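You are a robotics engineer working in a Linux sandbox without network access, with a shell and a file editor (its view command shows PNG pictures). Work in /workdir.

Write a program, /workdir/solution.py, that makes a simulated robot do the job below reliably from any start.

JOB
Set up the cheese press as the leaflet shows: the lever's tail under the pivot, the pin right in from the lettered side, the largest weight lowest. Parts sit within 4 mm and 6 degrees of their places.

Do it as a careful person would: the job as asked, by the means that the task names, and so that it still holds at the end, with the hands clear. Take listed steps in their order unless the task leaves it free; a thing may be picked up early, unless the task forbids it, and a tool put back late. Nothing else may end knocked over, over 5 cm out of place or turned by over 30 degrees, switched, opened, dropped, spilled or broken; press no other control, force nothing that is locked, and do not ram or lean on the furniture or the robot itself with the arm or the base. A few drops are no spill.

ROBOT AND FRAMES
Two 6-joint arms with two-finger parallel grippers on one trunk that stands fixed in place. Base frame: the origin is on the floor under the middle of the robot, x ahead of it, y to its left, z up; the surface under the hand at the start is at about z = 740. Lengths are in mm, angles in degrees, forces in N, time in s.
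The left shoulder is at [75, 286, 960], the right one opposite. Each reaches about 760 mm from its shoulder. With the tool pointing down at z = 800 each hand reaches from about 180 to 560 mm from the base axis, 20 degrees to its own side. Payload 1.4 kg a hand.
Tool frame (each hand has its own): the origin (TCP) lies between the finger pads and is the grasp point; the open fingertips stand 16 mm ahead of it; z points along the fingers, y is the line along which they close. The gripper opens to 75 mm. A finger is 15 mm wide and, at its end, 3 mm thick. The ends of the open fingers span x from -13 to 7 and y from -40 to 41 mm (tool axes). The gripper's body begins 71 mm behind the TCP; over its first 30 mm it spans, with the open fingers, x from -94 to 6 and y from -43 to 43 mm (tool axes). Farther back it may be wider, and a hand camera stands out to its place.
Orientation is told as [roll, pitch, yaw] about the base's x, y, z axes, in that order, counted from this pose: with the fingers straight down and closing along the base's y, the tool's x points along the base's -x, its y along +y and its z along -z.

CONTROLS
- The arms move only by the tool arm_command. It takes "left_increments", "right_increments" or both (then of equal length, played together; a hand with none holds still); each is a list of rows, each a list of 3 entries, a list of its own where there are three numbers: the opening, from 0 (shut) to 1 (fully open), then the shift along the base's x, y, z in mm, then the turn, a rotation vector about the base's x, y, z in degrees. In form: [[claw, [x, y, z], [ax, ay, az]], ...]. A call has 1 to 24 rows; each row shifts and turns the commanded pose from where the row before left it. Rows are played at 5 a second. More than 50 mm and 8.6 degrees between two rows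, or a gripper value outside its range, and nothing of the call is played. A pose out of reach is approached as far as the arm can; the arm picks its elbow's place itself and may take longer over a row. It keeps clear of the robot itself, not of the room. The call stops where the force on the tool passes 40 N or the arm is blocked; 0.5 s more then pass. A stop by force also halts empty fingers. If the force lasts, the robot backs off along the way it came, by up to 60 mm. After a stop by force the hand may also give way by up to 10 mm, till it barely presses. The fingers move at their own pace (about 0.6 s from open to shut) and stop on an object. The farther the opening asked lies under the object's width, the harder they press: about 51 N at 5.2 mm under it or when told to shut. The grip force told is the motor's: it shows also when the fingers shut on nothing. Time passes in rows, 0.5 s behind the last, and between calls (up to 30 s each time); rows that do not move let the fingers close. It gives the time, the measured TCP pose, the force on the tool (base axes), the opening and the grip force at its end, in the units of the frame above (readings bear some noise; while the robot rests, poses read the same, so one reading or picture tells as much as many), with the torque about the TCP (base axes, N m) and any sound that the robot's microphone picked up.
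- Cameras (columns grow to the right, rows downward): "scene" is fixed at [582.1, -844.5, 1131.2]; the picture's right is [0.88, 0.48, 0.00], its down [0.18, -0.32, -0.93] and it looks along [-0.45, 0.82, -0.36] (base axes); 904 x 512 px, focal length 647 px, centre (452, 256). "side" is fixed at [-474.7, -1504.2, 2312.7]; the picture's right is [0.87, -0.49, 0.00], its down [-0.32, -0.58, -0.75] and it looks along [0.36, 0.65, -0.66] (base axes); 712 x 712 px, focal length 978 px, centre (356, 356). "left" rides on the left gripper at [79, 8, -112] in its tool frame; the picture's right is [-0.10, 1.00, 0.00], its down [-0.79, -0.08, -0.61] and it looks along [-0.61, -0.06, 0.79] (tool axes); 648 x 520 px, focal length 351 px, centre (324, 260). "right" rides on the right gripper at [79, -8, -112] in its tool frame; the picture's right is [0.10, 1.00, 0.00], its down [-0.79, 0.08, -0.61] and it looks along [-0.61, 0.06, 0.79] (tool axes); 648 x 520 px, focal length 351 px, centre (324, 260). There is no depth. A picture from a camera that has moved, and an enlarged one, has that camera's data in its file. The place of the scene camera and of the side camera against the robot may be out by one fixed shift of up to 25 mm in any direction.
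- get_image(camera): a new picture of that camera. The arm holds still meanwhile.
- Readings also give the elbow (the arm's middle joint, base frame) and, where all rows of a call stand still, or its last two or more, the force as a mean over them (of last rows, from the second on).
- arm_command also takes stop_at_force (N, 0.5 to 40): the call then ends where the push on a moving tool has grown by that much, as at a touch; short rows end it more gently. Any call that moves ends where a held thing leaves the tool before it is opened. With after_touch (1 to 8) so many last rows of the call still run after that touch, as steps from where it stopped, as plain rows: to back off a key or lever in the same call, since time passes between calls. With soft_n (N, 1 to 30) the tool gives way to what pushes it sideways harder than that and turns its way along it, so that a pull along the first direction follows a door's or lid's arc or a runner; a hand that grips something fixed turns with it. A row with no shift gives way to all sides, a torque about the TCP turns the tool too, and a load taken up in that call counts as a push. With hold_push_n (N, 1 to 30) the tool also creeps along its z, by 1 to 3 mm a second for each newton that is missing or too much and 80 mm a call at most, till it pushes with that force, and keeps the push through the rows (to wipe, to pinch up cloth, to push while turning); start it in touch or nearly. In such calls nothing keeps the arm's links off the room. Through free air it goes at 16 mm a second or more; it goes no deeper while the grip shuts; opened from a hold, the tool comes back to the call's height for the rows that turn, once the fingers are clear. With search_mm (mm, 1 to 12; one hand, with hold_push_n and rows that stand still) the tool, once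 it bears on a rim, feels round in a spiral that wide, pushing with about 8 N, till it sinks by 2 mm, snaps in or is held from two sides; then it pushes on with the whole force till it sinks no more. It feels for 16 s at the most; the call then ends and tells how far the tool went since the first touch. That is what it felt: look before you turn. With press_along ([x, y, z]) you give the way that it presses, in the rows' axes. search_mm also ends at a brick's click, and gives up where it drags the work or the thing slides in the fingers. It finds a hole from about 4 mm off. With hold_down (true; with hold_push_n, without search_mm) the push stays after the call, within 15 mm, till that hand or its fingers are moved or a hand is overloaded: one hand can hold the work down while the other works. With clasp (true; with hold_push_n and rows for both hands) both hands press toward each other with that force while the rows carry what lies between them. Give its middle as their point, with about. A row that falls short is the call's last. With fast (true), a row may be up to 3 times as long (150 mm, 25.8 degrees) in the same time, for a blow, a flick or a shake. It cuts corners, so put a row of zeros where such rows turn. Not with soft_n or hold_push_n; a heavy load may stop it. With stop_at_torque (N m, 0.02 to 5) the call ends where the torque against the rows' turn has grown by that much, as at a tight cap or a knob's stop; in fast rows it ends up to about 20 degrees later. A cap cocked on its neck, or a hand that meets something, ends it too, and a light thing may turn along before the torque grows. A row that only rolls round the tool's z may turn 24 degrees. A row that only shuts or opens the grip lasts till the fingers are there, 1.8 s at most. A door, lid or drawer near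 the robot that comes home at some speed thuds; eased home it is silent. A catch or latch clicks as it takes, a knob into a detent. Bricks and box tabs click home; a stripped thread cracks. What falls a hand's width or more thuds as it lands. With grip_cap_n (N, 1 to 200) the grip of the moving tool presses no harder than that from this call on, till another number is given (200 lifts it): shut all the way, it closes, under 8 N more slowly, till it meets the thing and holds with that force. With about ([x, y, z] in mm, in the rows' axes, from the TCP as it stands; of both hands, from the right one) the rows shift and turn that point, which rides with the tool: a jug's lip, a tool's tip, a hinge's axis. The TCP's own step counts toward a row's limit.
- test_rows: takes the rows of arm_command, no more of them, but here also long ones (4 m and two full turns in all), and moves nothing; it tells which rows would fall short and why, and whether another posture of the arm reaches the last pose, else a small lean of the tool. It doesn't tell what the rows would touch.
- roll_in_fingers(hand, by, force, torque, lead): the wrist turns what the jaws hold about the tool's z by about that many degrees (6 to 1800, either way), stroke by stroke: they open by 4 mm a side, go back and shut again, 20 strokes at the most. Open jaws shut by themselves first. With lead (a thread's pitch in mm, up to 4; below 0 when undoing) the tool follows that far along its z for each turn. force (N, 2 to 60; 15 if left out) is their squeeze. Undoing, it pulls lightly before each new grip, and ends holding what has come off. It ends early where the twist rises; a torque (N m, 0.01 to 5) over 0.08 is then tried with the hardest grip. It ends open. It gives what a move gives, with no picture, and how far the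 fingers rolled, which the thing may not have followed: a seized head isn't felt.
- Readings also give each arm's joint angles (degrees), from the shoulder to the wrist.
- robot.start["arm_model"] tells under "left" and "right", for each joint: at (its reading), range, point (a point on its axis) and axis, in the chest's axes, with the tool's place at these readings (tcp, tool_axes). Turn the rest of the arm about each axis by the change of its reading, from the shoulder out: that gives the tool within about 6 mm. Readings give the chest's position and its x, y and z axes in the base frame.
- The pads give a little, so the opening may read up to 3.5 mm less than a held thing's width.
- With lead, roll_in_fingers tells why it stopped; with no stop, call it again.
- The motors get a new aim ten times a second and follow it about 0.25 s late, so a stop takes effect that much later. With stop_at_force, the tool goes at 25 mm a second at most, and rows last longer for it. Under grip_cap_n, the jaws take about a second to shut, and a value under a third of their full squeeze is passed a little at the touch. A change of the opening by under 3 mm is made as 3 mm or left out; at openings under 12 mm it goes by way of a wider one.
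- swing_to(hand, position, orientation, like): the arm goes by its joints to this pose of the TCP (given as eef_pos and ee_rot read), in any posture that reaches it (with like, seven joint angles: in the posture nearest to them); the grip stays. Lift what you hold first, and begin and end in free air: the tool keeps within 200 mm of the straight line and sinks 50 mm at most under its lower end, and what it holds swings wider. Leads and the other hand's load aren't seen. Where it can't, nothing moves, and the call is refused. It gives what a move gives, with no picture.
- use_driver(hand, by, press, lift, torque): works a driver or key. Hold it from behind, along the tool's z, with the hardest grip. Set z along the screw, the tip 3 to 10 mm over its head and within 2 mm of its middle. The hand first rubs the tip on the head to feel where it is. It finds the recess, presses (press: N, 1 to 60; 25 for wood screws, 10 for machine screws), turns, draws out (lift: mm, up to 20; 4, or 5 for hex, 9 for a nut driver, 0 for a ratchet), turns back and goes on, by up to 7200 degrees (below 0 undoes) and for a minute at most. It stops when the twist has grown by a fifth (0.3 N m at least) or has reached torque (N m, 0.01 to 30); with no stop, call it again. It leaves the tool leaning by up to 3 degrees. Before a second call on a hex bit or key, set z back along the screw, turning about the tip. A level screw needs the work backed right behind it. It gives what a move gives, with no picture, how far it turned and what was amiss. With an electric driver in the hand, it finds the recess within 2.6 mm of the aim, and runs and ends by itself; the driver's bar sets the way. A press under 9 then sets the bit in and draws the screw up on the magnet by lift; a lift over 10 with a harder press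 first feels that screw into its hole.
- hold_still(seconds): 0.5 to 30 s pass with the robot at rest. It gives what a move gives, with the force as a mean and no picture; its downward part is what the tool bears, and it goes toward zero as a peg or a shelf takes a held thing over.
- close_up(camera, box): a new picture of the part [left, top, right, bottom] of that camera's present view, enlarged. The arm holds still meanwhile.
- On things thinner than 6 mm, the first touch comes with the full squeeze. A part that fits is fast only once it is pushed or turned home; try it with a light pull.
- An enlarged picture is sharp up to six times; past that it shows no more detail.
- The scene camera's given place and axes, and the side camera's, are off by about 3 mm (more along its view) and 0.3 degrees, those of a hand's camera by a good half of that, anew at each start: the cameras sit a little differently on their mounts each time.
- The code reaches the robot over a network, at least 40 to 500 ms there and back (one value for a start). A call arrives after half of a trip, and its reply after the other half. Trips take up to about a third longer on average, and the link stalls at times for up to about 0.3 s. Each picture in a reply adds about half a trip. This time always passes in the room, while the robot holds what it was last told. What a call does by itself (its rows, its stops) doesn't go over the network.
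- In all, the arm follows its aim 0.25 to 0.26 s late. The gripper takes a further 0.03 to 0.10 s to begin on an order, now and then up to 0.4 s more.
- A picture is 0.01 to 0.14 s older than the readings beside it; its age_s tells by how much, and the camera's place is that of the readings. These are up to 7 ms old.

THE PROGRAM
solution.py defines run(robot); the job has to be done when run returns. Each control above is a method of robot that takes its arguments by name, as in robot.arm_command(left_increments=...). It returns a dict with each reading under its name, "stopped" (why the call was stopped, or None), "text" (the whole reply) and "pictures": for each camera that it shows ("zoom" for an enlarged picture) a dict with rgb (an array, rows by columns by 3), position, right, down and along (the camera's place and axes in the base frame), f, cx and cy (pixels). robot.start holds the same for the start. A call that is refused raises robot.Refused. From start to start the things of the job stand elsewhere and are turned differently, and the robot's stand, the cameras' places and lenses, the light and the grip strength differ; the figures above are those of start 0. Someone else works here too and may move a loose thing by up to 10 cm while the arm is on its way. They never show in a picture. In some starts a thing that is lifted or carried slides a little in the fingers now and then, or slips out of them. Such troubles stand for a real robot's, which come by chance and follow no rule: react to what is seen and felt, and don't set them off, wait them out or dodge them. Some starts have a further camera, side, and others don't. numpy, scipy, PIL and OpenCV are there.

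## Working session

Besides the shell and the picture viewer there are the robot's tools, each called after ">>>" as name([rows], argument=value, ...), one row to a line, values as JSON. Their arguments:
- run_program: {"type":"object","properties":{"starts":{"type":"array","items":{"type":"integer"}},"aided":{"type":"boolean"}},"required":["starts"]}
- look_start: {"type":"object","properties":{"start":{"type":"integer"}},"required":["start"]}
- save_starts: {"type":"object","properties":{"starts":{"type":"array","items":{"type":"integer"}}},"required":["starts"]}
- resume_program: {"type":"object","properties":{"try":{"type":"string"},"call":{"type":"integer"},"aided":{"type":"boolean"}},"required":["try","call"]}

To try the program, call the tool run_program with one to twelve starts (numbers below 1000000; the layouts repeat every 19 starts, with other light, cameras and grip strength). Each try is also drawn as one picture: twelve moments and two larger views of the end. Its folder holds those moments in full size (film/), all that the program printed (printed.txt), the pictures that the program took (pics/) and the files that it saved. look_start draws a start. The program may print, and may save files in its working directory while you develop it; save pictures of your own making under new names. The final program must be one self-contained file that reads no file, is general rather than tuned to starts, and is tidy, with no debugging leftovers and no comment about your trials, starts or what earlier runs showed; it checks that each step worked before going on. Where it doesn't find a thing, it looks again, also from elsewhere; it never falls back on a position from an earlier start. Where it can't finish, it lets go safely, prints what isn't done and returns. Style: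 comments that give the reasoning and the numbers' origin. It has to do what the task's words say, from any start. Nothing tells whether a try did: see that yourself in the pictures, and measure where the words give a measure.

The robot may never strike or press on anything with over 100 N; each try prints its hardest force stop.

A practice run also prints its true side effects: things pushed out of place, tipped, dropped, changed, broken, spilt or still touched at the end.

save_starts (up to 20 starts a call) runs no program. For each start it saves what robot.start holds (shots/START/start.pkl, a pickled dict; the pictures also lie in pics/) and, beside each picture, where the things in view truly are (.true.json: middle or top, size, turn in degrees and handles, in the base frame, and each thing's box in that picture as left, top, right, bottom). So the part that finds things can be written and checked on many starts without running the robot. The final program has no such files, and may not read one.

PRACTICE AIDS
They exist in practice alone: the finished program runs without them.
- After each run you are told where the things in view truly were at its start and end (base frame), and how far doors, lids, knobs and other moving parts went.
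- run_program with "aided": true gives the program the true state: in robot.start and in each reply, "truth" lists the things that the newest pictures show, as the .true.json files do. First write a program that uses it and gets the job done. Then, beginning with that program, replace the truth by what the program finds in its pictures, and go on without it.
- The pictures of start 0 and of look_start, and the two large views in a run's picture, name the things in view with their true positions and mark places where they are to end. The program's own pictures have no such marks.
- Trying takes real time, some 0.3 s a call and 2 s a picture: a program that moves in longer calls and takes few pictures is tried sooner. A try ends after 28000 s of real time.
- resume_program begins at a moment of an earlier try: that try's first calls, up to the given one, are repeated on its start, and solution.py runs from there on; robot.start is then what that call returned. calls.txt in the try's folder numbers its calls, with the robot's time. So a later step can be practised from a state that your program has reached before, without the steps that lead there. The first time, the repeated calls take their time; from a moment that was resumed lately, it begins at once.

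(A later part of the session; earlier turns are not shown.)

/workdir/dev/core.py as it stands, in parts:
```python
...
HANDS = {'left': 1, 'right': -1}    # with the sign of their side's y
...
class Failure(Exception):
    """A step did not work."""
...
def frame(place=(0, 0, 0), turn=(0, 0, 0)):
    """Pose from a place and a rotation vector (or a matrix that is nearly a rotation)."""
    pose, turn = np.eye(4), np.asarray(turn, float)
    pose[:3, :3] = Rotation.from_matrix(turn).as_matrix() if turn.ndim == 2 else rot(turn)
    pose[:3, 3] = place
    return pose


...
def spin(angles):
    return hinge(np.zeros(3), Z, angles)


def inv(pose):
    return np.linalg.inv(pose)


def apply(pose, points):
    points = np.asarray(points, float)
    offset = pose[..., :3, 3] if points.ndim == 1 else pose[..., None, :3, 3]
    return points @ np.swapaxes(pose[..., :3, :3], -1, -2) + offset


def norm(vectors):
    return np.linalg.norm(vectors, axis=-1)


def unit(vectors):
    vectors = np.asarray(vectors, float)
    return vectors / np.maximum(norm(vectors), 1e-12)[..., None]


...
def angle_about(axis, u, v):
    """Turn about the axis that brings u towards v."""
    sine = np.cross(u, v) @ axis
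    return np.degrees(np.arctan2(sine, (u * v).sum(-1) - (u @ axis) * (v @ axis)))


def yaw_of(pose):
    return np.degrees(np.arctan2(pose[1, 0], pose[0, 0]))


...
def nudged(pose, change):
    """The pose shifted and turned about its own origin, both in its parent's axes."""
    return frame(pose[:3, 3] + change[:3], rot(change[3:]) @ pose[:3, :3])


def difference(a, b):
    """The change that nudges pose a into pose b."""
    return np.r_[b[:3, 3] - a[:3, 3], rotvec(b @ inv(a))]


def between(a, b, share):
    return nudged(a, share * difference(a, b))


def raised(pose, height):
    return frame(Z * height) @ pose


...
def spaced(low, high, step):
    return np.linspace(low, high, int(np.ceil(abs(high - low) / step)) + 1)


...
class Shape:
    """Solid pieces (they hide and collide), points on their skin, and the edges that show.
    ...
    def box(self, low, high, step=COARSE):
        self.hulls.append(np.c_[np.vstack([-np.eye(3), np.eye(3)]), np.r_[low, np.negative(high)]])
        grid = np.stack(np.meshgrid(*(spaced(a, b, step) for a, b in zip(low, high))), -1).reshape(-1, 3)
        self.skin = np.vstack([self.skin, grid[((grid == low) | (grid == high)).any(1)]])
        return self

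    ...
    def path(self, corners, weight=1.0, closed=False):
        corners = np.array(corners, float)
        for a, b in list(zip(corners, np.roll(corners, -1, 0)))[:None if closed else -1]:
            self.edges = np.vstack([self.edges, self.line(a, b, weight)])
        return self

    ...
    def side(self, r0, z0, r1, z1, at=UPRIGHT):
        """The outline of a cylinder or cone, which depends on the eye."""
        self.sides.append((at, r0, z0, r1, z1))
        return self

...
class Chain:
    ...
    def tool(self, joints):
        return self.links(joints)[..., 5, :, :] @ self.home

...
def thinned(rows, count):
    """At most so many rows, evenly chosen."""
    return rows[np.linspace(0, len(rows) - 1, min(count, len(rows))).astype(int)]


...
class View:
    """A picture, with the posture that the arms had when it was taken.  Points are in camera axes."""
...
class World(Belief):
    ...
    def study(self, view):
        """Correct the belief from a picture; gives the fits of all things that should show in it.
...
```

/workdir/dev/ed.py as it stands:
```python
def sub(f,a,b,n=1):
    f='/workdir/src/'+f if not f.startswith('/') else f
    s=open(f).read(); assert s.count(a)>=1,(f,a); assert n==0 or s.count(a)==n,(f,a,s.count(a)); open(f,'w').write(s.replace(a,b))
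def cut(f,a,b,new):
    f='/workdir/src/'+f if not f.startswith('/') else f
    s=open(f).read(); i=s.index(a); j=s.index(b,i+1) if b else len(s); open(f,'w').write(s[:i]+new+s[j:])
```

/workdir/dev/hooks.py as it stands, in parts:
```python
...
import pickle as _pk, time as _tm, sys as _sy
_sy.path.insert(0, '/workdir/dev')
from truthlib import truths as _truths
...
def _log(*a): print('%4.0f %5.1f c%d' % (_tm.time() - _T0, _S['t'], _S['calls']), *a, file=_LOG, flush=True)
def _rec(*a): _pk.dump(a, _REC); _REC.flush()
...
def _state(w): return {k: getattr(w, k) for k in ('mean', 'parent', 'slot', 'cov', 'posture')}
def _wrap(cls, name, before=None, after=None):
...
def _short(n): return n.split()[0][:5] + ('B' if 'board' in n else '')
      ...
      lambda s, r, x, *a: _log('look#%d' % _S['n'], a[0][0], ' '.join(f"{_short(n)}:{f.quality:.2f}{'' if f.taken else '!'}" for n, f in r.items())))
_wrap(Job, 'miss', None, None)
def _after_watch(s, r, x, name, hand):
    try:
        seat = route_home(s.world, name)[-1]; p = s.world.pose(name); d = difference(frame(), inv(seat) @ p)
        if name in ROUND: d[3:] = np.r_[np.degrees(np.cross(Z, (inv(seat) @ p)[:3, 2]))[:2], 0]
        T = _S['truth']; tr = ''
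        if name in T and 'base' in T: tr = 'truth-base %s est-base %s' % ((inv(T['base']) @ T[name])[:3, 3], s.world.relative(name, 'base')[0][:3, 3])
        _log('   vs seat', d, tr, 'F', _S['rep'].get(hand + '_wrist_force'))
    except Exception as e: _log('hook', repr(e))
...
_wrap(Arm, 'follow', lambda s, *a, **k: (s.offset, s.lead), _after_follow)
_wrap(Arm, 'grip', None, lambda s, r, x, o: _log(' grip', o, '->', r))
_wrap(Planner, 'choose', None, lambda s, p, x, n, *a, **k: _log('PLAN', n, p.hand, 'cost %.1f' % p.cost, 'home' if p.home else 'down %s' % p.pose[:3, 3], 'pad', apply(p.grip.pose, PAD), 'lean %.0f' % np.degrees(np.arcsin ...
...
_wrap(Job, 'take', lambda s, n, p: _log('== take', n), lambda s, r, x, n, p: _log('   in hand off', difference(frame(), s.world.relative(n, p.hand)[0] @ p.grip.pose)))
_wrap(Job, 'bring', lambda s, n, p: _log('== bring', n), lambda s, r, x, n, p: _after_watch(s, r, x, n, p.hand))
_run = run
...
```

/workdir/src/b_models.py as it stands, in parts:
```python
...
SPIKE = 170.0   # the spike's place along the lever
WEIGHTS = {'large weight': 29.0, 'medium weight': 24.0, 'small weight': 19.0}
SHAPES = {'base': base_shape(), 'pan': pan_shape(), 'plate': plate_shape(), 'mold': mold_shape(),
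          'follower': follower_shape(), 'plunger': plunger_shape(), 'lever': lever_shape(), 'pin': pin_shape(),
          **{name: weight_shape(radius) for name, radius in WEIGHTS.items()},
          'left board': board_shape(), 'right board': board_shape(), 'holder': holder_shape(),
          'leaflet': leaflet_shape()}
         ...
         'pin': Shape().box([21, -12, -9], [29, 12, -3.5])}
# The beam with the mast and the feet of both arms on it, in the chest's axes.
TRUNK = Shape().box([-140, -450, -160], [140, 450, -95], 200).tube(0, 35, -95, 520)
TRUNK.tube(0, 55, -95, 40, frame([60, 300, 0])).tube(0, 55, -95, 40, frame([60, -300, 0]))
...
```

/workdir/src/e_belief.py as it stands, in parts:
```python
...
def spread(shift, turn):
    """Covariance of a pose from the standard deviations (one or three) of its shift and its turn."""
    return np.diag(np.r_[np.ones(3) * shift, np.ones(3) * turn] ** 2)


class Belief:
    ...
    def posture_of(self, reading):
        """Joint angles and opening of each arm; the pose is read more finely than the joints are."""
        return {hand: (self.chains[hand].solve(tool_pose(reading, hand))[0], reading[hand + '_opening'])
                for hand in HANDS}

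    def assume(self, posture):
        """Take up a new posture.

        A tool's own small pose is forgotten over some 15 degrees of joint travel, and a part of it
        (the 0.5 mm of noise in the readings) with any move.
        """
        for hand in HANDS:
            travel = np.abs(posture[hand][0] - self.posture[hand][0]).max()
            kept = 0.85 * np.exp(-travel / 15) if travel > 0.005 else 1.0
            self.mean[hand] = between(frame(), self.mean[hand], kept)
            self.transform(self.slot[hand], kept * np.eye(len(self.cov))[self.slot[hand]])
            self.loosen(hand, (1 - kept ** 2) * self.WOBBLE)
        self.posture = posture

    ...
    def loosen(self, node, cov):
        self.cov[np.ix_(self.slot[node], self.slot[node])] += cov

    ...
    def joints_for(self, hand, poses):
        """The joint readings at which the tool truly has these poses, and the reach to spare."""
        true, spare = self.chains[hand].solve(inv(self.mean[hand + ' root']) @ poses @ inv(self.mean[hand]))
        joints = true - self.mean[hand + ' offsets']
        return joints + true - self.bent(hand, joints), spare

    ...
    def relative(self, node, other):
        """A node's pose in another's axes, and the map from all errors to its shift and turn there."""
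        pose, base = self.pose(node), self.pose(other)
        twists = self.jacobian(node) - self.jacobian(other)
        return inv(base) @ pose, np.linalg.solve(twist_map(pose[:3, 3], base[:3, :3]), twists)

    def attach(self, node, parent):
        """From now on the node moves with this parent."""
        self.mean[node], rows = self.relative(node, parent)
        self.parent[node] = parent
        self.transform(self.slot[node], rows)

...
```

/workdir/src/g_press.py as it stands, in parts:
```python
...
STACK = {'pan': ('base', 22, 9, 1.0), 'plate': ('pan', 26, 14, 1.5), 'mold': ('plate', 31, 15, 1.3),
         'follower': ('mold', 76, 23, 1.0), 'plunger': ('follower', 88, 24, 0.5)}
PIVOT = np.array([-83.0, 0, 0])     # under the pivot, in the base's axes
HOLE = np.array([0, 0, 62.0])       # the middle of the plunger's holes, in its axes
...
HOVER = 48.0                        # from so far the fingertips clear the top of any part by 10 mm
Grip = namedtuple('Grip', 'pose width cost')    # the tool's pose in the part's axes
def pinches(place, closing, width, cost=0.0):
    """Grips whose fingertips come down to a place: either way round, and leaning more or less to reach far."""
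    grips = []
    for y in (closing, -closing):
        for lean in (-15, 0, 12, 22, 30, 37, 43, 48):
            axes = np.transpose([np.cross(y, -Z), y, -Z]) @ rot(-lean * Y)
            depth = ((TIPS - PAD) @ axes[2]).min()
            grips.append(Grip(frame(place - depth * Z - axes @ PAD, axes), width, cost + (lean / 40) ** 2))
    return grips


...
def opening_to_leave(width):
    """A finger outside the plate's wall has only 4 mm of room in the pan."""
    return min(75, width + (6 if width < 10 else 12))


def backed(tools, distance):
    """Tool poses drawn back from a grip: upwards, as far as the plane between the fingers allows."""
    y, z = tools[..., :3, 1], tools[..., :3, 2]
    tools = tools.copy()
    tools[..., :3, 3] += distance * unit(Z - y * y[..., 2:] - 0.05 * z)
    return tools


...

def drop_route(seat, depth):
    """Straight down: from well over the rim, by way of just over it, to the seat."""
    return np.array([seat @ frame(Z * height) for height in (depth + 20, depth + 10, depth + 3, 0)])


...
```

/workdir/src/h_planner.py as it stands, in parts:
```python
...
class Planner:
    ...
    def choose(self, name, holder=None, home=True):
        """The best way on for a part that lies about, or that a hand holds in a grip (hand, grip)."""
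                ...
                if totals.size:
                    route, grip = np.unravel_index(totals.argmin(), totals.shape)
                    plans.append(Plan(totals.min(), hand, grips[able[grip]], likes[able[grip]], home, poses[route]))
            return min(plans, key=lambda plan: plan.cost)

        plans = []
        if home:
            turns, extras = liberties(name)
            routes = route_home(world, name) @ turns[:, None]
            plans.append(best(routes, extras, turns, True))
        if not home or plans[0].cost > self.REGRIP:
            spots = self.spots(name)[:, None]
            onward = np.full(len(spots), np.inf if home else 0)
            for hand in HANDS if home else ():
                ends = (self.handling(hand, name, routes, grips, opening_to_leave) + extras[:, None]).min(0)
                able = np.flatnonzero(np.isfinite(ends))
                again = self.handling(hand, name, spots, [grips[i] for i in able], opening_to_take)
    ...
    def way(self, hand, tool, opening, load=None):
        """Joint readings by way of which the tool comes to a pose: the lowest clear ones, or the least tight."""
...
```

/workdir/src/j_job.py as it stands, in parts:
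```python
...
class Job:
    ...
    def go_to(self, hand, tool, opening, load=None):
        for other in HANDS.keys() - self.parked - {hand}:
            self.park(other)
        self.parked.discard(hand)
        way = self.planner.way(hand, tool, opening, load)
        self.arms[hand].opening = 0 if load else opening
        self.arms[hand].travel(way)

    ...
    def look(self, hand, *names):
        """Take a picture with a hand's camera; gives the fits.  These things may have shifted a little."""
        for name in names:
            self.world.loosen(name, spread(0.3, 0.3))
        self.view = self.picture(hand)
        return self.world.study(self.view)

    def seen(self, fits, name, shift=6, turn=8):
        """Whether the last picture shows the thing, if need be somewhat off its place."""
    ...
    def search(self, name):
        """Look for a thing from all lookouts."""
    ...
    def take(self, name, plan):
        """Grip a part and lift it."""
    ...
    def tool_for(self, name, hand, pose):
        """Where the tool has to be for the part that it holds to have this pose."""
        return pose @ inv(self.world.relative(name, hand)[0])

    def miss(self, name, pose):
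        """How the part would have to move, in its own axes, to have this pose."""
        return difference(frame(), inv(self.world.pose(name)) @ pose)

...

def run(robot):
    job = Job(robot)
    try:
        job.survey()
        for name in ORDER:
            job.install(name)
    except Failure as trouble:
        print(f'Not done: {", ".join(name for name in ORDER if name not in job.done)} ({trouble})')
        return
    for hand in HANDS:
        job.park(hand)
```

```bash
cd /workdir && cat > src/i_arm.py <<'E'
# ------------------------------------------------------------------------------------------ motion

class Arm:
    """Moves one arm.

    The tool rests some millimetres off its aim and strays by about half a millimetre with each move.
    So every move is a change from the present readings, and a fine one is repeated until it is good.
    """
    QUICK, GENTLE = 34.0, 6.0   # greatest steps of a row, in mm; 5.5 mm count as a degree, as in a row's limits

    def __init__(self, robot, world, hand):
        self.robot, self.world, self.hand = robot, world, hand
        self.opening = 75.0

    def send(self, steps):
        rows = [[self.opening / 75, step[:3].tolist(), step[3:].tolist()] for step in np.array(steps)]
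        reply = self.robot.arm_command(**{self.hand + '_increments': rows})
        self.world.assume(self.world.posture_of(reply))
        if reply['stopped'] or any('out of reach' in key for key in reply):
            raise Failure(f"the {self.hand} arm stopped short ({reply['stopped'] or 'out of reach'})")

    def follow(self, legs, pace):
        """Go along lines of joint readings, easing in and out of each, and let the arm come to rest."""
        def steps_of(joints):
            tools = self.world.chains[self.hand].tool(joints)
            return np.array([difference(a, b) for a, b in zip(tools, tools[1:])])

        calls = [[]]
        for leg in legs:
            steps = steps_of(leg)
            rows = np.pi / 2 * len(steps) * max(norm(steps[:, :3]).max(), 5.5 * norm(steps[:, 3:]).max()) / pace
            pieces = int(rows // 19) + 1    # a call has 24 rows at the most
            eased = (1 - np.cos(np.linspace(0, np.pi, int(rows / pieces) + 3))) / 2
            for piece in range(pieces if rows > 0.01 else 0):
                shares = (piece + eased) / pieces * len(steps)
                if len(calls[-1]) + len(eased) > 22:
                    calls.append([])
                calls[-1].extend(steps_of(np.transpose([np.interp(shares, range(len(leg)), joint) for joint in leg.T])))
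        calls[-1].extend(np.zeros((2, 6)))
        for steps in calls:
            self.send(steps)

    def travel(self, way):
        self.follow([np.linspace(a, b, 5) for a, b in zip(way, way[1:])], self.QUICK)

    def glide(self, *tools):
        """Move the tool gently in straight lines."""
        tools = [self.world.pose(self.hand), *tools]
        lines = [np.array([between(a, b, share) for share in np.linspace(0, 1, 7)]) for a, b in zip(tools, tools[1:])]
        self.follow([self.world.joints_for(self.hand, line)[0] for line in lines], self.GENTLE)

    def grip(self, opening):
        """Move the fingers; gives the opening that they come to."""
        self.opening = opening
        self.send(np.zeros((4, 6)))
        return self.world.posture[self.hand][1]


E
cat > /tmp/e.py <<'E'
import sys; sys.path.insert(0,'/workdir/dev')
from ed import *
sub('b_models.py',"""# The beam with the mast and the feet of both arms on it, in the chest's axes.
TRUNK = Shape().box([-140, -450, -160], [140, 450, -95], 200)""","""# The beam with the mast and the feet of both arms on it, in the chest's axes.  The beam is drawn 22 mm
# too large, because the robot's own guard keeps the hands that far from it.
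TRUNK = Shape().box([-162, -472, -182], [162, 472, -73], 200)""")
sub('e_belief.py',"""        A tool's own small pose is forgotten over some 15 degrees of joint travel, and a part of it
        (the 0.5 mm of noise in the readings) with any move.
""","""        A tool's own small pose is forgotten over some 15 degrees of joint travel, and a part of it
        (the 0.3 mm of noise in the readings) with any move.
""")
sub('e_belief.py',"kept = 0.85 * np.exp","kept = 0.95 * np.exp")
sub('g_press.py',"for lean in (-15, 0, 12, 22, 30, 37, 43, 48):","for lean in (-15, 0, 12, 22, 30, 37, 43, 48, 55):")
cut('g_press.py',"def drop_route(",None,'''# A part passes its stops in turn.  It leaves one when its leading point is within the slack along each of
# its axes.  At a tight stop it may be in touch, and must not be pushed for long.
Stop = namedtuple('Stop', 'pose point slack tight')
LOOSE = 4.0     # slack in a direction that does not matter, or in which the part is guided anyway


def approach(seat, depth, gap, point=(0, 0, 0), out=Z):
    """Stops on a straight way into a hole of this depth, with this gap across.

    The steps shrink towards the mouth, which gives the arm's error time to die down.  Within the
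    hole they are so short that a jam brings no more than some 20 N.
    """
    def stop(distance, across, along, tight):
        return Stop(seat @ frame(distance * out), np.array(point, float), np.where(out, along, across), tight)

    gate = np.minimum(0.25 + 0.35 * np.asarray(gap), LOOSE)
    outside = [stop(depth + 20, 8, 8, False), stop(depth + 11, gate + 2.5, 3, False),
               stop(depth + 6, gate + 1, 2.5, False), stop(depth + 2.5, gate, 1.6, False)]
    inside = spaced(max(depth - 4, -1), -1, 7)
    return outside + [stop(distance, LOOSE, 2.4, True) for distance in inside]


def route_home(world, name):
    """The stops by which a part goes to its place, as the press stands now; the last lies 1 mm too deep."""
    base = world.pose('base')
    if name in STACK:
        below, height, depth, gap = STACK[name]
        # Use some of the gap to come back towards the axis, so that errors do not add up.
        place = world.relative(below, 'base')[0][:3, 3] * [1, 1, 0]
        place -= unit(place) * min(norm(place), 0.2 * gap)
        return approach(base @ frame(place + Z * height) @ spin(angle_about(Z, X, place - PIVOT)), depth, gap)
    if name in WEIGHTS:
        height = 26 + 14 * list(WEIGHTS).index(name)
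        return approach(world.pose('lever') @ frame([SPIKE, 0, height]), 74 - height, 2.0)
    plunger = world.relative('plunger', 'base')[0]
    if name == 'pin':
        return approach(base @ plunger @ frame(HOLE - 17 * Y, 90 * Z), 42, 1.5, 42 * X, -X)
    # The lever drops into the fork with its tail short of the post.  Then it slides under the pivot with
    # its tail 4 degrees down, which leaves 5 mm above and below, and levels out.
    place = apply(plunger, HOLE) - 12 * Z
    fork, seat = (base @ frame(place, yaw * Z) for yaw in (yaw_of(plunger), angle_about(Z, X, place - PIVOT)))
    dipped, hole = seat @ frame(3 * Z, -4 * Y), np.zeros(3)
    return [*approach(fork @ frame([35, 0, 9]), 17, [LOOSE, 0.7, 0], -35 * X),
            *approach(dipped @ frame(9 * X), 18, [0, 1.0, LOOSE], -97 * X, X)[2:],
            Stop(seat @ frame(2 * Z, -2 * Y), hole, np.array([0.7, LOOSE, 2.4]), False),
            Stop(seat @ frame(-Z, -Y), hole, np.array([2, LOOSE, 2.4]), True)]


def route_down(spot):
    """The stops by which a part is put down in the open."""
    return [Stop(raised(spot, height), np.zeros(3), np.array([8, 8, slack]), height < 0)
            for height, slack in ((25, 8), (5, 3), (-1, 2.4))]


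''')
sub('h_planner.py',"routes = route_home(world, name) @ turns[:, None]","routes = thinned(np.array([stop.pose for stop in route_home(world, name)]), 4) @ turns[:, None]")
cut('j_job.py',"    def miss(self, name, pose):","def run(robot):",'''    def miss(self, name, stop):
        """The shift of the stop's point and the turn that would bring the part there, in the stop's axes."""
        return difference(inv(stop.pose) @ self.world.pose(name) @ frame(stop.point), frame(stop.point))

    def glance(self, name):
        """Take an enlarged picture of a part and its surroundings with the scene camera."""
        scene = self.robot.start['pictures']['scene']
        middle = apply(self.world.relative(name, 'scene camera')[0], SHAPES[name].middle)
        size = np.array(scene['rgb'].shape[1::-1])
        half = size / 2 * min(1, (SHAPES[name].radius + 110) * scene['f'] / middle[2] / (size[0] / 2))
        centre = np.clip(middle[:2] * scene['f'] / middle[2] + [scene['cx'], scene['cy']], half, size - half)
        reply = self.robot.close_up(camera='scene', box=np.r_[centre - half, centre + half].round().astype(int).tolist())
        return self.world.study(View('scene', reply['pictures']['zoom'], self.world.posture))

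    def watch(self, name, hand):
        """Look at the held part and at where it is to go."""
        fits = self.look(hand, name, *self.done[-1:])
        self.seen(fits, name, 3, 5)
        return fits

    def reach(self, name, hand, stop):
        """Move the held part to a stop; False if it does not get there."""
        world = self.world
        for push in range(2 if stop.tight else 10):
            change = self.miss(name, stop)
            if stop.tight and push:
                change[:3] *= min(1, 2.5 / norm(change[:3]))
            # The wrist sticks and slips on tiny turns, so the last 0.4 degrees are left alone.
            change[3:] *= max(0, 1 - 0.4 / (norm(change[3:]) + 1e-9))
            pose = stop.pose @ nudged(inv(stop.pose) @ world.pose(name) @ frame(stop.point), change) @ frame(-stop.point)
            self.arms[hand].glide(self.tool_for(name, hand, pose))
            self.watch(name, hand)
            stop = yield
            if (abs(self.miss(name, stop)[:3]) < stop.slack).all():
                return True
        return False

    def step(self, name, hand, stop, limit):
        """Move the held part towards a stop, by no more than the limit."""
        change = self.miss(name, stop)
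        change[:3] *= min(1, limit / norm(change[:3]))
        # The wrist sticks and slips on tiny turns, so the last 0.4 degrees are left alone.
        change[3:] *= max(0, 1 - 0.4 / norm(change[3:]))
        lead = inv(stop.pose) @ self.world.pose(name) @ frame(stop.point)
        self.arms[hand].glide(self.tool_for(name, hand, stop.pose @ nudged(lead, change) @ frame(-stop.point)))
        self.watch(name, hand)

    def feed(self, name, hand, route):
        """Lead the held part through the stops of route(), which follows what the pictures show.

        Where the part is held up, it goes back to the last free stop and tries again a little to one side.
        """
        index, tries, jams = 1, 0, 0
        while index < len(route()):
            aside = frame(0.6 * (jams > 1) * np.cos(2.4 * jams + np.array([0, np.pi / 2, 0])))

            def stop():
                stop = route()[index]
                return stop._replace(pose=stop.pose @ aside) if index < len(route()) - 2 else stop

            self.step(name, hand, stop(), 2.5 if stop().tight and tries else np.inf)
            tries += 1
            if (abs(self.miss(name, stop())[:3]) < stop().slack).all() and norm(self.miss(name, stop())[3:]) < 2.5:
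                index, tries = index + 1, 0
                if not route()[index - 1].tight and index + 1 < len(route()) and route()[index + 1].tight > route()[index].tight:
                    self.glance(name)
            elif tries == (2 if stop().tight else 8):
                jams, tries = jams + 1, 0
                if jams > 7:
                    raise Failure(f'the {name} does not go in')
                index = max([0] + [i for i in range(index) if not route()[i].tight]) - 1
                index = max(index, 0)

    def bring(self, name, plan):
        """Carry the held part to its place, or to where it is to be put down, and let go."""
        world, hand, arm = self.world, plan.hand, self.arms[plan.hand]

        def route():
            if not plan.home:
                return route_down(plan.pose)
            return [stop._replace(pose=stop.pose @ plan.pose) for stop in route_home(world, name)]

        self.go_to(hand, self.tool_for(name, hand, route()[0].pose), plan.grip.width, name)
        if not self.seen(self.watch(name, hand), name):
            raise Failure(f'the {name} has slipped')
        self.feed(name, hand, route)
        arm.grip(opening_to_leave(plan.grip.width))
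        world.attach(name, 'base' if plan.home else None)
        world.loosen(name, spread(0.8, 1.5))
        arm.glide(backed(world.pose(hand), HOVER))
        if not self.seen(self.look(hand, name, *self.done[-1:]), name):
            raise Failure(f'the {name} is not where it was left')
        if plan.home:
            self.glance(name)

    def install(self, name):
        world = self.world
        for _ in range(8):
            try:
                if name not in world.mean:
                    self.search(name)
                hand = world.parent[name]
                if hand in HANDS:
                    grip = Grip(world.relative(hand, name)[0], self.width, 0)
                    plan = self.planner.choose(name, (hand, grip))
                    self.bring(name, plan)
                    if plan.home:
                        self.done.append(name)
                        return
                else:
                    plan = self.planner.choose(name)
                    self.width = plan.grip.width
                    self.take(name, plan)
            except Failure as trouble:
                print(f'{name}: {trouble}')
                if 'moved' not in str(trouble):
                    raise
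        raise Failure(f'the {name} would not go to its place')


''')
cut('j_job.py',"    def reach(self, name, hand, stop):","    def step(self","")
cut('/workdir/dev/hooks.py',"_wrap(Job, 'miss', None, None)","_wrap(Arm, 'grip'",'''def _fits(r): return ' '.join(f"{_short(n)}:{f.quality:.2f}{'' if f.taken else '!'}" for n, f in r.items())
_wrap(Job, 'glance', lambda s, *a: _rec('state', _S['n'] + 1, _state(s.world), a), lambda s, r, x, *a: _log('glance#%d' % _S['n'], _fits(r), _vs(s, a[0])))
def _vs(s, name):
    T = _S['truth']
    if name not in T or 'base' not in T: return ''
    t, e = (inv(T['base']) @ T[name])[:3, 3] - [0, 0, .5], s.world.relative(name, 'base')[0][:3, 3]
    return 'true %s est-true %s' % (t, e - t)
def _after_step(s, r, x, name, hand, stop, limit):
    _log('   step', 'T' if stop.tight else 'f', 'was', x[:3], 'miss', s.miss(name, stop), 'slack', stop.slack, _vs(s, name), 'F', _S['rep'].get(hand + '_wrist_force'))
_wrap(Job, 'step', lambda s, name, hand, stop, limit: s.miss(name, stop), _after_step)
''')
sub('/workdir/dev/hooks.py',"lambda s, r, x, n, p: _after_watch(s, r, x, n, p.hand))","lambda s, r, x, n, p: _log('   LEFT', n, _vs(s, n)))")
E
python3 /tmp/e.py && python3 build.py dev/hooks.py && python3 -c "
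import sys; sys.path.insert(0,'dev'); import core" && sed -n 1,35p dev/t35.py
```

```text
from dv import *
np.set_printoptions(suppress=True,precision=1)
def desc(g):
    z=g.pose[:3,2]; x=g.pose[:3,0]
    return f"pad{apply(g.pose,PAD).round(0)} lean {np.degrees(np.arcsin(-x[2])):.0f}"
def fromtruth(s):
    import json,glob
    st=pickle.load(open(f'../shots/{s}/start.pkl','rb')); w=World(st); P={}
    for f in glob.glob(f'../shots/{s}/pics/*.true.json'): P.update(truths(json.load(open(f))['things']))
    for n,p in P.items(): w.set(n,p,spread(1,1))
    return w
if __name__=='__main__':
  for s in map(int,sys.argv[1:]):
    w=fromtruth(s); pl=Planner(w); out=[]; t0=time.time()
    for n in RESTS: pl.fixtures.append((RESTS[n],w.pose(n)))
    for n in ORDER:
        for k in range(3):
            t=time.time()
            try: p=pl.choose(n)
            except Failure as e: out.append(f'{n}: FAIL'); w.set(n,route_home(w,n)[-1],spread(1,1)); break
            w.mean[n]=w.mean[n]@p.likeness
            goal=route_home(w,n)[-1]@p.pose if p.home else p.pose
            try:
                for h in HANDS: w.posture[h]=(w.joints_for(h,frame([260,430*HANDS[h],1000],DOWN))[0],75)
                tool=backed(w.pose(n)@p.grip.pose,HOVER); wy=pl.way(p.hand,tool,opening_to_take(p.grip.width)); w.posture[p.hand]=(wy[-1],p.grip.width)
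                w.set(n,inv(p.grip.pose),spread(1,1),p.hand)
                first=(route_home(w,n)[0]@p.pose if p.home else raised(p.pose,20))@p.grip.pose
                wy=pl.way(p.hand,first,p.grip.width,n); hz=w.chains[p.hand].tool(wy)[:,2,3].max()
            except Failure as e: hz=-1
            w.set(n,goal if p.home else goal,spread(1,1))
            if p.home and n=='plunger': w.mean[n]=route_home(w,n)[-1]
            lean=np.degrees(np.arcsin(-p.grip.pose[2,0]))
            out.append(f"{n[:5]}{p.hand[0].upper()} {p.cost:.1f}/{lean:.0f}/z{hz:.0f}"+('' if p.home else f" DOWN{p.pose[:3,3].round(0)} y{yaw_of(p.pose):.0f}"))
            if p.home: break
    print(s,f"y{yaw_of(w.pose('base')):.0f} {time.time()-t0:.0f}s",' '.join(out),flush=True)
```

```bash
cd /workdir/dev && sed -i 's/route_home(w,n)\[-1\]/route_home(w,n)[-1].pose/g; s/route_home(w,n)\[0\]/route_home(w,n)[0].pose/g' t35.py && (OMP_NUM_THREADS=1 python3 t35.py 0 7 8 17 > /tmp/a.txt & OMP_NUM_THREADS=1 python3 t35.py 18 12 2 4 10 > /tmp/b.txt; wait) ; cat /tmp/a.txt /tmp/b.txt
```

```text
0 y-87 21s panL 0.0/-0/z1018 plateL 0.1/-0/z1001 moldR 0.0/-0/z873 folloR 0.0/-0/z892 plungR 0.1/12/z936 leverL 1.8/22/z993 pinR 10.7/-15/z840 DOWN[ 230. -395.  759.] y-80 pinR 0.4/12/z987 largeR 0.7/12/z991 mediuR 0.4/12/z992 smallR 0.7/12/z991
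7 y-91 22s panL 0.0/-0/z1018 plateL 0.0/-0/z979 moldR 0.0/-0/z873 folloR 0.1/-0/z892 plungR 0.2/12/z936 leverL 0.7/30/z971 pinR 8.2/-15/z818 DOWN[ 235. -395.  759.] y-80 pinR 0.4/12/z987 largeR 0.7/12/z991 mediuR 0.4/12/z991 smallR 0.2/12/z991
8 y-90 23s panL 0.0/-0/z1018 plateL 0.0/-0/z979 moldR 0.0/-0/z873 folloR 0.1/-0/z892 plungR 0.3/12/z936 leverL 0.9/30/z993 pinR 8.2/-15/z818 DOWN[ 235. -416.  759.] y60 pinR 0.4/12/z987 largeR 0.7/12/z992 mediuR 0.4/12/z992 smallR 0.2/12/z991
17 y-79 23s panL 0.1/12/z1019 plateL 0.1/12/z1002 moldR 0.0/-0/z873 folloR 0.1/-0/z892 plungR 0.2/12/z936 leverL 1.6/30/z971 pinR 8.1/-15/z818 DOWN[ 243. -465.  759.] y60 pinR 0.4/12/z943 largeR 0.7/12/z991 mediuR 0.4/12/z992 smallR 0.2/12/z991
18 y-100 25s panL 0.0/-0/z996 plateL 0.1/-0/z1023 moldL 0.0/-0/z873 folloL 0.6/30/z893 plungR 0.7/30/z936 leverL 0.1/12/z971 pinR 8.4/-15/z818 DOWN[ 287. -145.  759.] y-60 pinL 0.4/12/z987 largeR 0.7/12/z992 mediuR 0.4/12/z992 smallR 0.2/12/z992
12 y-87 10s panL 0.1/-0/z1018 plateL 0.1/12/z980 moldL 0.9/37/z873 folloR 1.2/43/z914 plungR 2.8/55/z925 leverL 12.1/-0/z978 DOWN[406. 353. 750.] y-100 leverR 4.9/55/z990 pinR 1.9/48/z963 largeR 1.3/37/z1013 mediuR 1.1/37/z1013 smallR 0.9/37/z1013
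2 y-88 11s panL 0.2/12/z1019 plateL 0.3/22/z1002 moldR 0.2/-15/z874 folloR 0.6/30/z893 plungR 1.6/43/z957 leverL 8.9/-0/z978 DOWN[457. 259. 750.] y-120 leverR 1.5/43/z992 pinR 0.7/30/z987 largeR 0.9/22/z992 mediuR 0.6/22/z992 smallR 0.9/37/z991
4 y176 27s panL 0.2/-15/z821 plateL 0.3/22/z848 moldR 0.1/-0/z873 folloR 0.3/-15/z893 plungR 1.5/30/z928 leverL 7.8/-0/z934 DOWN[370.   9. 762.] y-100 leverR 0.3/22/z971 pinR 8.4/-0/z817 DOWN[ 364. -337.  759.] y-100 pinR 1.4/37/z942 largeR 0.7/12/z992 mediuR 0.4/12/z992 smallR 0.3/22/z992
10 y5 7s panL 0.1/-0/z820 plateL 0.1/-0/z825 moldR 0.1/-0/z1027 folloR 0.5/22/z893 plungR 1.5/30/z928 leverL 0.4/22/z949 pinR 1.2/22/z899 largeR 5.4/48/z1011 mediuR 5.2/48/z989 smallR 5.5/55/z1010
```

>>> run_program(starts=[9,5,7,4], aided=true)

```text
start 9: the program ran to its end; ended at 646 s after 415 calls; force stops 0; side effects: press lever is still touched; picture: runs/015_start9/film.png
truly, at the start (base frame, mm): cheese press base middle [430.0, -45.0, 832.0], turned -87.0 degrees; whey pan middle [322.0, 238.0, 759.0], turned -91.0 degrees; draining plate middle [477.0, 236.0, 760.0], turned -91.0 degrees; cheese mold middle [320.0, -310.0, 784.0], turned -90.0 degrees; curd follower middle [435.0, -305.0, 768.0], turned -90.0 degrees; forked plunger middle [528.0, -335.0, 788.0], turned 19.0 degrees; press lever middle [398.0, 352.0, 787.0], turned -1.0 degrees; plunger pin middle [307.0, -417.0, 759.0], turned -90.0 degrees; large iron weight middle [385.0, -417.0, 757.0], turned -90.0 degrees; medium iron weight middle [457.0, -404.0, 757.0], turned 77.0 degrees; small iron weight middle [528.0, -413.0, 757.0], turned -94.0 degrees; cheese press parts board middle [398.0, 267.0, 749.0], turned -91.0 degrees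; cheese press parts board middle [405.0, -355.0, 752.0], turned -90.0 degrees
truly, at the end (base frame, mm): cheese press base middle [430.0, -45.0, 832.0], turned -87.0 degrees; whey pan middle [426.0, 7.0, 771.0], turned -64.0 degrees; draining plate middle [426.0, 7.0, 776.0], turned 168.0 degrees; cheese mold middle [426.0, 8.0, 805.0], turned 60.0 degrees; curd follower middle [425.0, 8.0, 834.0], turned -86.0 degrees; forked plunger middle [425.0, 8.0, 866.0], turned 92.0 degrees; press lever middle [428.0, -65.0, 917.0], turned -88.0 degrees; plunger pin middle [307.0, -417.0, 759.0], turned -90.0 degrees; large iron weight middle [385.0, -417.0, 757.0], turned -90.0 degrees; medium iron weight middle [457.0, -404.0, 757.0], turned 77.0 degrees; small iron weight middle [528.0, -413.0, 757.0], turned -94.0 degrees; cheese press leaflet middle [684.0, -80.0, 873.0], turned -95.0 degrees; cheese press parts board middle [405.0, -355.0, 752.0], turned -90.0 degrees; cheese press parts board middle [398.0, 267.0, 749.0], turned -91.0 degrees; blue t-shirt middle [585.0, -616.0, 768.0], its own corners (two of the hem, then the upper outer ends) [[522.0, -598.0, 742.0], [551.0, -685.0, 742.0], [581.0, -712.0, 741.0], [541.0, -534.0, 741.0]], the middle of its top edge [685.0, -637.0, 742.0], 20% lying open
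lever: the lever does not go in
Not done: lever, pin, large weight, medium weight, small weight (the lever does not go in)

start 5: the program ran to its end; ended at 365 s after 180 calls; force stops 0; side effects: none; picture: runs/015_start5/film.png
truly, at the start (base frame, mm): cheese press base middle [446.0, 40.0, 832.0], turned -1.0 degrees; whey pan middle [371.0, 383.0, 759.0], turned -93.0 degrees; draining plate middle [504.0, 275.0, 757.0], turned 174.0 degrees; cheese mold middle [325.0, -166.0, 784.0], turned -12.0 degrees; curd follower middle [485.0, -155.0, 768.0], turned -90.0 degrees; forked plunger middle [570.0, -155.0, 788.0], turned -90.0 degrees; press lever middle [451.0, 494.0, 787.0], turned -3.0 degrees; plunger pin middle [357.0, -267.0, 759.0], turned -90.0 degrees; large iron weight middle [435.0, -267.0, 757.0], turned -90.0 degrees; medium iron weight middle [505.0, -267.0, 757.0], turned -90.0 degrees; small iron weight middle [584.0, -277.0, 757.0], turned -49.0 degrees; cheese press parts board middle [455.0, -205.0, 752.0], turned -90.0 degrees; cheese press parts board middle [448.0, 409.0, 749.0], turned -93.0 degrees; blue t-shirt middle [635.0, -466.0, 768.0], its own corners (two of the hem, then the upper outer ends) [[572.0, -448.0, 742.0], [601.0, -535.0, 742.0], [631.0, -562.0, 741.0], [591.0, -383.0, 741.0]], the middle of its top edge [735.0, -487.0, 742.0], 20% lying open
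truly, at the end (base frame, mm): cheese press base middle [446.0, 40.0, 832.0], turned -1.0 degrees; whey pan middle [395.0, 40.0, 771.0], turned -95.0 degrees; draining plate middle [394.0, 39.0, 776.0], turned 126.0 degrees; cheese mold middle [395.0, 38.0, 805.0], turned 57.0 degrees; curd follower middle [494.0, -155.0, 768.0], turned -94.0 degrees; forked plunger middle [570.0, -155.0, 788.0], turned -90.0 degrees; press lever middle [451.0, 494.0, 787.0], turned -3.0 degrees; plunger pin middle [357.0, -267.0, 759.0], turned -90.0 degrees; large iron weight middle [435.0, -267.0, 757.0], turned -90.0 degrees; medium iron weight middle [505.0, -267.0, 757.0], turned -90.0 degrees; small iron weight middle [584.0, -277.0, 757.0], turned -49.0 degrees; cheese press parts board middle [455.0, -205.0, 752.0], turned -90.0 degrees; cheese press leaflet middle [725.0, 27.0, 873.0], turned -89.0 degrees; cheese press parts board middle [448.0, 409.0, 749.0], turned -93.0 degrees; blue t-shirt middle [635.0, -466.0, 768.0], its own corners (two of the hem, then the upper outer ends) [[572.0, -448.0, 742.0], [601.0, -535.0, 742.0], [631.0, -562.0, 741.0], [591.0, -383.0, 741.0]], the middle of its top edge [735.0, -487.0, 742.0], 20% lying open
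plate: the plate has moved
follower: the right arm stopped short (stopped in row 5 (right hand): the held thing left the tool; the commanded pose is now the measured one)
Not done: follower, plunger, lever, pin, large weight, medium weight, small weight (the right arm stopped short (stopped in row 5 (right hand): the held thing left the tool; the commanded pose is now the measured one))

start 7: the program ran to its end; ended at 328 s after 182 calls; force stops 0; side effects: none; picture: runs/015_start7/film.png
truly, at the start (base frame, mm): cheese press base middle [357.0, -66.0, 832.0], turned -91.0 degrees; whey pan middle [258.0, 232.0, 759.0], turned -94.0 degrees; draining plate middle [413.0, 221.0, 760.0], turned -94.0 degrees; cheese mold middle [270.0, -310.0, 784.0], turned -90.0 degrees; curd follower middle [408.0, -308.0, 768.0], turned 4.0 degrees; forked plunger middle [487.0, -340.0, 788.0], turned -137.0 degrees; press lever middle [341.0, 341.0, 787.0], turned -4.0 degrees; plunger pin middle [257.0, -417.0, 759.0], turned -90.0 degrees; large iron weight middle [335.0, -417.0, 757.0], turned -90.0 degrees; medium iron weight middle [405.0, -417.0, 757.0], turned -90.0 degrees; small iron weight middle [489.0, -425.0, 757.0], turned 147.0 degrees; cheese press parts board middle [355.0, -355.0, 752.0], turned -90.0 degrees; cheese press parts board middle [335.0, 256.0, 749.0], turned -94.0 degrees; blue t-shirt middle [535.0, -616.0, 768.0], its own corners (two of the hem, then the upper outer ends) [[472.0, -598.0, 742.0], [501.0, -685.0, 742.0], [531.0, -712.0, 741.0], [491.0, -534.0, 741.0]], the middle of its top edge [635.0, -637.0, 742.0], 20% lying open; cheese press leaflet middle [625.0, -82.0, 873.0], turned -90.0 degrees
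truly, at the end (base frame, mm): cheese press base middle [357.0, -66.0, 832.0], turned -91.0 degrees; whey pan middle [357.0, -16.0, 771.0], turned 98.0 degrees; draining plate middle [357.0, -16.0, 776.0], turned 158.0 degrees; cheese mold middle [357.0, -16.0, 805.0], turned -117.0 degrees; curd follower middle [356.0, -293.0, 768.0], turned 6.0 degrees; forked plunger middle [487.0, -340.0, 788.0], turned -137.0 degrees; press lever middle [341.0, 341.0, 787.0], turned -4.0 degrees; plunger pin middle [257.0, -417.0, 759.0], turned -90.0 degrees; large iron weight middle [335.0, -417.0, 757.0], turned -90.0 degrees; medium iron weight middle [405.0, -417.0, 757.0], turned -90.0 degrees; small iron weight middle [489.0, -425.0, 757.0], turned 147.0 degrees; cheese press parts board middle [355.0, -355.0, 752.0], turned -90.0 degrees; cheese press parts board middle [335.0, 256.0, 749.0], turned -94.0 degrees; cheese press leaflet middle [625.0, -82.0, 873.0], turned -90.0 degrees; blue t-shirt middle [535.0, -616.0, 768.0], its own corners (two of the hem, then the upper outer ends) [[472.0, -598.0, 742.0], [501.0, -685.0, 742.0], [531.0, -712.0, 741.0], [491.0, -534.0, 741.0]], the middle of its top edge [635.0, -637.0, 742.0], 20% lying open
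follower: the follower has moved
follower: the right arm stopped short (stopped in row 14 (right hand): the held thing left the tool; the commanded pose is now the measured one)
Not done: follower, plunger, lever, pin, large weight, medium weight, small weight (the right arm stopped short (stopped in row 14 (right hand): the held thing left the tool; the commanded pose is now the measured one))

start 4: the program ran to its end; ended at 643 s after 380 calls; force stops 0; side effects: press mold is still touched; picture: runs/015_start4/film.png
truly, at the start (base frame, mm): cheese press base middle [438.0, -51.0, 832.0], turned 176.0 degrees; whey pan middle [340.0, 240.0, 759.0], turned -56.0 degrees; draining plate middle [519.0, 223.0, 760.0], turned -99.0 degrees; cheese mold middle [386.0, -268.0, 784.0], turned 88.0 degrees; curd follower middle [488.0, -247.0, 768.0], turned -90.0 degrees; forked plunger middle [573.0, -248.0, 788.0], turned -90.0 degrees; press lever middle [456.0, 349.0, 787.0], turned -9.0 degrees; plunger pin middle [359.0, -359.0, 759.0], turned -90.0 degrees; large iron weight middle [437.0, -359.0, 757.0], turned -90.0 degrees; medium iron weight middle [507.0, -359.0, 757.0], turned -90.0 degrees; small iron weight middle [567.0, -360.0, 757.0], turned -90.0 degrees; cheese press parts board middle [444.0, 265.0, 749.0], turned -99.0 degrees; cheese press parts board middle [457.0, -297.0, 752.0], turned -90.0 degrees
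truly, at the end (base frame, mm): cheese press base middle [438.0, -51.0, 832.0], turned 176.0 degrees; whey pan middle [488.0, -54.0, 771.0], turned -71.0 degrees; draining plate middle [486.0, -54.0, 776.0], turned -68.0 degrees; cheese mold middle [488.0, -55.0, 823.0], turned 157.0 degrees; curd follower middle [488.0, -247.0, 768.0], turned -90.0 degrees; forked plunger middle [573.0, -248.0, 788.0], turned -90.0 degrees; press lever middle [456.0, 349.0, 787.0], turned -9.0 degrees; plunger pin middle [359.0, -359.0, 759.0], turned -90.0 degrees; large iron weight middle [437.0, -359.0, 757.0], turned -90.0 degrees; medium iron weight middle [507.0, -359.0, 757.0], turned -90.0 degrees; small iron weight middle [567.0, -360.0, 757.0], turned -90.0 degrees; cheese press leaflet middle [738.0, -25.0, 873.0], turned -90.0 degrees; cheese press parts board middle [457.0, -297.0, 752.0], turned -90.0 degrees; cheese press parts board middle [444.0, 265.0, 749.0], turned -99.0 degrees
mold: the mold does not go in
Not done: mold, follower, plunger, lever, pin, large weight, medium weight, small weight (the mold does not go in)
```

```bash
cd /workdir && grep -n -A400 "== bring mold" runs/015_start4/log.txt | grep -v "look#" | cut -c1-230 | head -24; grep -A400 "== bring mold" runs/015_start4/log.txt | grep -E "look#|glance" | head -12 | cut -c1-200
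```

```text
159: 503 343.3 c177 == bring mold
162- 521 356.4 c182    step f was [  9.2   1.7 -16.9] miss [-0.6 -1.7  2.6 -1.   0.4  0. ] slack [3.2 3.2 3. ] true [ 0.8  0.6 53. ] est-true [-1.2 -1.4  1.4] F [6.0, -8.1, -3.4]
164- 525 359.2 c184    step f was [-0.6 -1.8 -2.4] miss [-1.8 -2.8  0.3 -0.9  0.5 -0.1] slack [1.7 1.7 2.5] true [-0.  -1.5 50. ] est-true [-0.9 -0.9  1.7] F [2.0, -4.3, -4.6]
166- 530 361.9 c186    step f was [-1.8 -2.8  0.3] miss [-2.7  0.3 -2.  -0.3  0.6 -0.3] slack [1.7 1.7 2.5] true [-2.2  0.4 52. ] est-true [-1.1 -0.5  2. ] F [3.6, -5.6, -3.8]
168- 534 364.6 c188    step f was [-2.7  0.3 -2. ] miss [-1.6 -0.9  0.8 -0.3  0.5 -0.4] slack [1.7 1.7 2.5] true [-1.1 -0.6 49. ] est-true [-0.5 -0.1  2.1] F [5.0, -7.2, -3.1]
169- 537 364.6 c189 glance#88 base:0.57 mold:0.72 pan:0.79 leftB:0.59 lever:0.73 plate:0.67 leafl:0.93 plung:0.65 true [-1.1 -0.6 49. ] est-true [-0.3  0.   2. ]
171- 541 368.4 c191    step f was [-1.3 -1.  -2.5] miss [-0.8  0.5 -0.3  0.4  0.4 -0.6] slack [0.7 0.7 1.6] true [-1.2  1.4 47. ] est-true [-0.4 -0.4  1.8] F [5.5, -6.5, -3.5]
173- 545 371.2 c193    step f was [-0.8  0.5 -0.3] miss [ 0.1  0.6 -0.1  0.2  0.1 -0.4] slack [0.7 0.7 1.6] true [-0.2  1.5 47. ] est-true [-0.7  0.1  1.6] F [-0.2, -0.6, -5.3]
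175- 549 374.1 c195    step T was [ 0.1  0.7 -6.6] miss [ 0.3  0.8 -3.7  0.3  0.2 -0.4] slack [4.  4.  2.4] true [-0.3  2.5 44. ] est-true [-0.5 -0.7  1.7] F [2.0, -4.0, -2.3]
177- 554 376.8 c197    step T was [ 0.4  0.7 -3.7] miss [ 0.6  0.5 -2.   0.3  0.1 -0.4] slack [4.  4.  2.4] true [-0.2  1.5 42. ] est-true [-0.3  0.2  2. ] F [1.9, -3.1, -1.8]
179- 559 380.0 c199    step T was [ 0.5  0.6 -8. ] miss [ 0.4  1.2 -3.2  0.5  0.3 -0.1] slack [4.  4.  2.4] true [-0.3  2.5 38. ] est-true [-0.7 -0.3  1.2] F [-0.4, -0.1, -0.6]
181- 563 382.7 c201    step T was [ 0.3  1.2 -3.2] miss [ 0.4  1.2 -0.7  0.5  0.3  0. ] slack [4.  4.  2.4] true [-0.3  2.5 35. ] est-true [-0.6 -0.2  1.7] F [0.0, 0.3, -0.5]
183- 568 385.7 c203    step T was [ 0.3  1.2 -6.7] miss [-0.1  0.3 -3.1  0.4  0.2  0.4] slack [4.  4.  2.4] true [-0.2  1.5 32. ] est-true [-0.6 -0.2  1.1] F [-6.3, 5.6, 1.9]
185- 574 388.4 c205    step T was [-0.1  0.3 -3.1] miss [-0.2  0.9 -2.9  0.4  0.2  0.5] slack [4.  4.  2.4] true [-1.2  1.4 32. ] est-true [0.  0.3 0.9] F [-4.7, 5.5, 4.9]
187- 581 392.1 c207    step f was [-0.3  0.7 19.1] miss [ 0.4 -1.3 12.7 -0.4 -0.2  0.4] slack [1.7 1.7 2.5] true [-0.2  0.5 37. ] est-true [ 0.5 -0.2  2.3] F [-1.4, 1.5, -6.0]
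189- 586 395.4 c209    step f was [ 0.4 -1.  12.7] miss [ 0.1 -0.8  1.5 -0.7 -0.3  0.2] slack [1.7 1.7 2.5] true [-0.2  0.5 49. ] est-true [ 0.1 -0.2  1.5] F [-0.8, 1.2, -5.7]
190- 588 395.4 c210 glance#99 base:0.56 mold:0.71 leftB:0.61 pan:0.77 lever:0.76 leafl:0.93 plung:0.62 plate:0.67 true [-0.2  0.5 49. ] est-true [ 0.  -0.2  1.4]
192- 592 399.2 c212    step f was [ 0.2 -0.6 -1.9] miss [-0.4  1.3 -4.3 -0.2 -0.1 -0.2] slack [0.7 0.7 1.6] true [-1.3  2.4 51. ] est-true [-0.3 -0.8  1.8] F [-3.1, 3.7, -4.3]
194- 598 402.1 c214    step f was [-0.5  1.4 -4.3] miss [ 1.  -4.   1.3 -1.2 -0.3 -0.3] slack [0.7 0.7 1.6] true [ 2.  -1.4 46. ] est-true [ 0.5 -1.   1.2] F [4.6, -6.8, -0.6]
196- 604 405.1 c216    step f was [ 1.1 -4.1  1.3] miss [ 0.2  0.5  2.  -0.1 -0.1 -0.3] slack [0.7 0.7 1.6] true [-0.2  1.5 45. ] est-true [-0.4 -0.3  1.5] F [3.7, -6.8, -3.6]
198- 610 407.8 c218    step f was [0.2 0.5 2. ] miss [-0.9  0.4 -0.1  0.  -0.1 -0.4] slack [0.7 0.7 1.6] true [-1.2  0.4 47. ] est-true [-0.4  0.2  1.6] F [4.4, -7.3, -3.8]
200- 616 410.6 c220    step f was [-1.   0.5 -0.1] miss [ 0.  -1.8  1.1 -0.3 -0.2 -0.4] slack [0.7 0.7 1.6] true [-0.1 -0.5 46. ] est-true [ 0.6 -0.3  1.4] F [5.5, -7.7, -3.6]
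202- 621 413.3 c222    step f was [ 0.4 -2.2  1.1] miss [-1.3  2.8 -4.   0.5  0.1 -0.2] slack [0.7 0.7 1.6] true [-3.3  2.3 51. ] est-true [-0.2  0.4  1.5] F [-4.1, 4.5, -4.9]
204- 627 416.3 c224    step f was [-1.6  3.1 -4. ] miss [-0.  -2.1  1.4 -0.3 -0.1 -0.3] slack [0.7 0.7 1.6] true [ 0.9 -0.4 46. ] est-true [-0.4 -0.6  1.1] F [4.6, -4.4, -3.5]
 515 352.7 c180 look#83 l mold:0.66 base:0.77 plate:0.74 leafl:0.93 leftB:0.72 pan:0.83 lever:0.70
 521 356.4 c182 look#84 l mold:0.68 base:0.80 plate:0.74 leftB:0.75 pan:0.75 leafl:0.93 lever:0.70
 525 359.2 c184 look#85 l mold:0.70 base:0.81 plate:0.72 pan:0.79 leftB:0.70 leafl:0.92 lever:0.67
 530 361.9 c186 look#86 l mold:0.65 base:0.79 plate:0.79 pan:0.89 leftB:0.72 leafl:0.94 lever:0.71
 534 364.6 c188 look#87 l mold:0.70 base:0.81 pan:0.80 plate:0.78 leftB:0.73 leafl:0.93 lever:0.65
 537 364.6 c189 glance#88 base:0.57 mold:0.72 pan:0.79 leftB:0.59 lever:0.73 plate:0.67 leafl:0.93 plung:0.65 true [-1.1 -0.6 49. ] est-true [-0.3  0.   2. ]
 541 368.4 c191 look#89 l mold:0.70 base:0.80 plate:0.75 pan:0.79 leftB:0.75 leafl:0.93 lever:0.69
 545 371.2 c193 look#90 l mold:0.69 plate:0.69 base:0.81 pan:0.80 leftB:0.73 leafl:0.93 lever:0.67
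 549 374.1 c195 look#91 l mold:0.66 plate:0.67 base:0.79 pan:0.77 leftB:0.73 leafl:0.92 lever:0.65
 554 376.8 c197 look#92 l mold:0.69 plate:0.70 base:0.78 pan:0.76 leftB:0.72 leafl:0.93 lever:0.65
 559 380.0 c199 look#93 l mold:0.68 plate:0.71 base:0.76 pan:0.72 leftB:0.72 leafl:0.93 lever:0.68
 563 382.7 c201 look#94 l pan:0.73 plate:0.68 mold:0.66 base:0.77 leftB:0.73 leafl:0.92 lever:0.69
```

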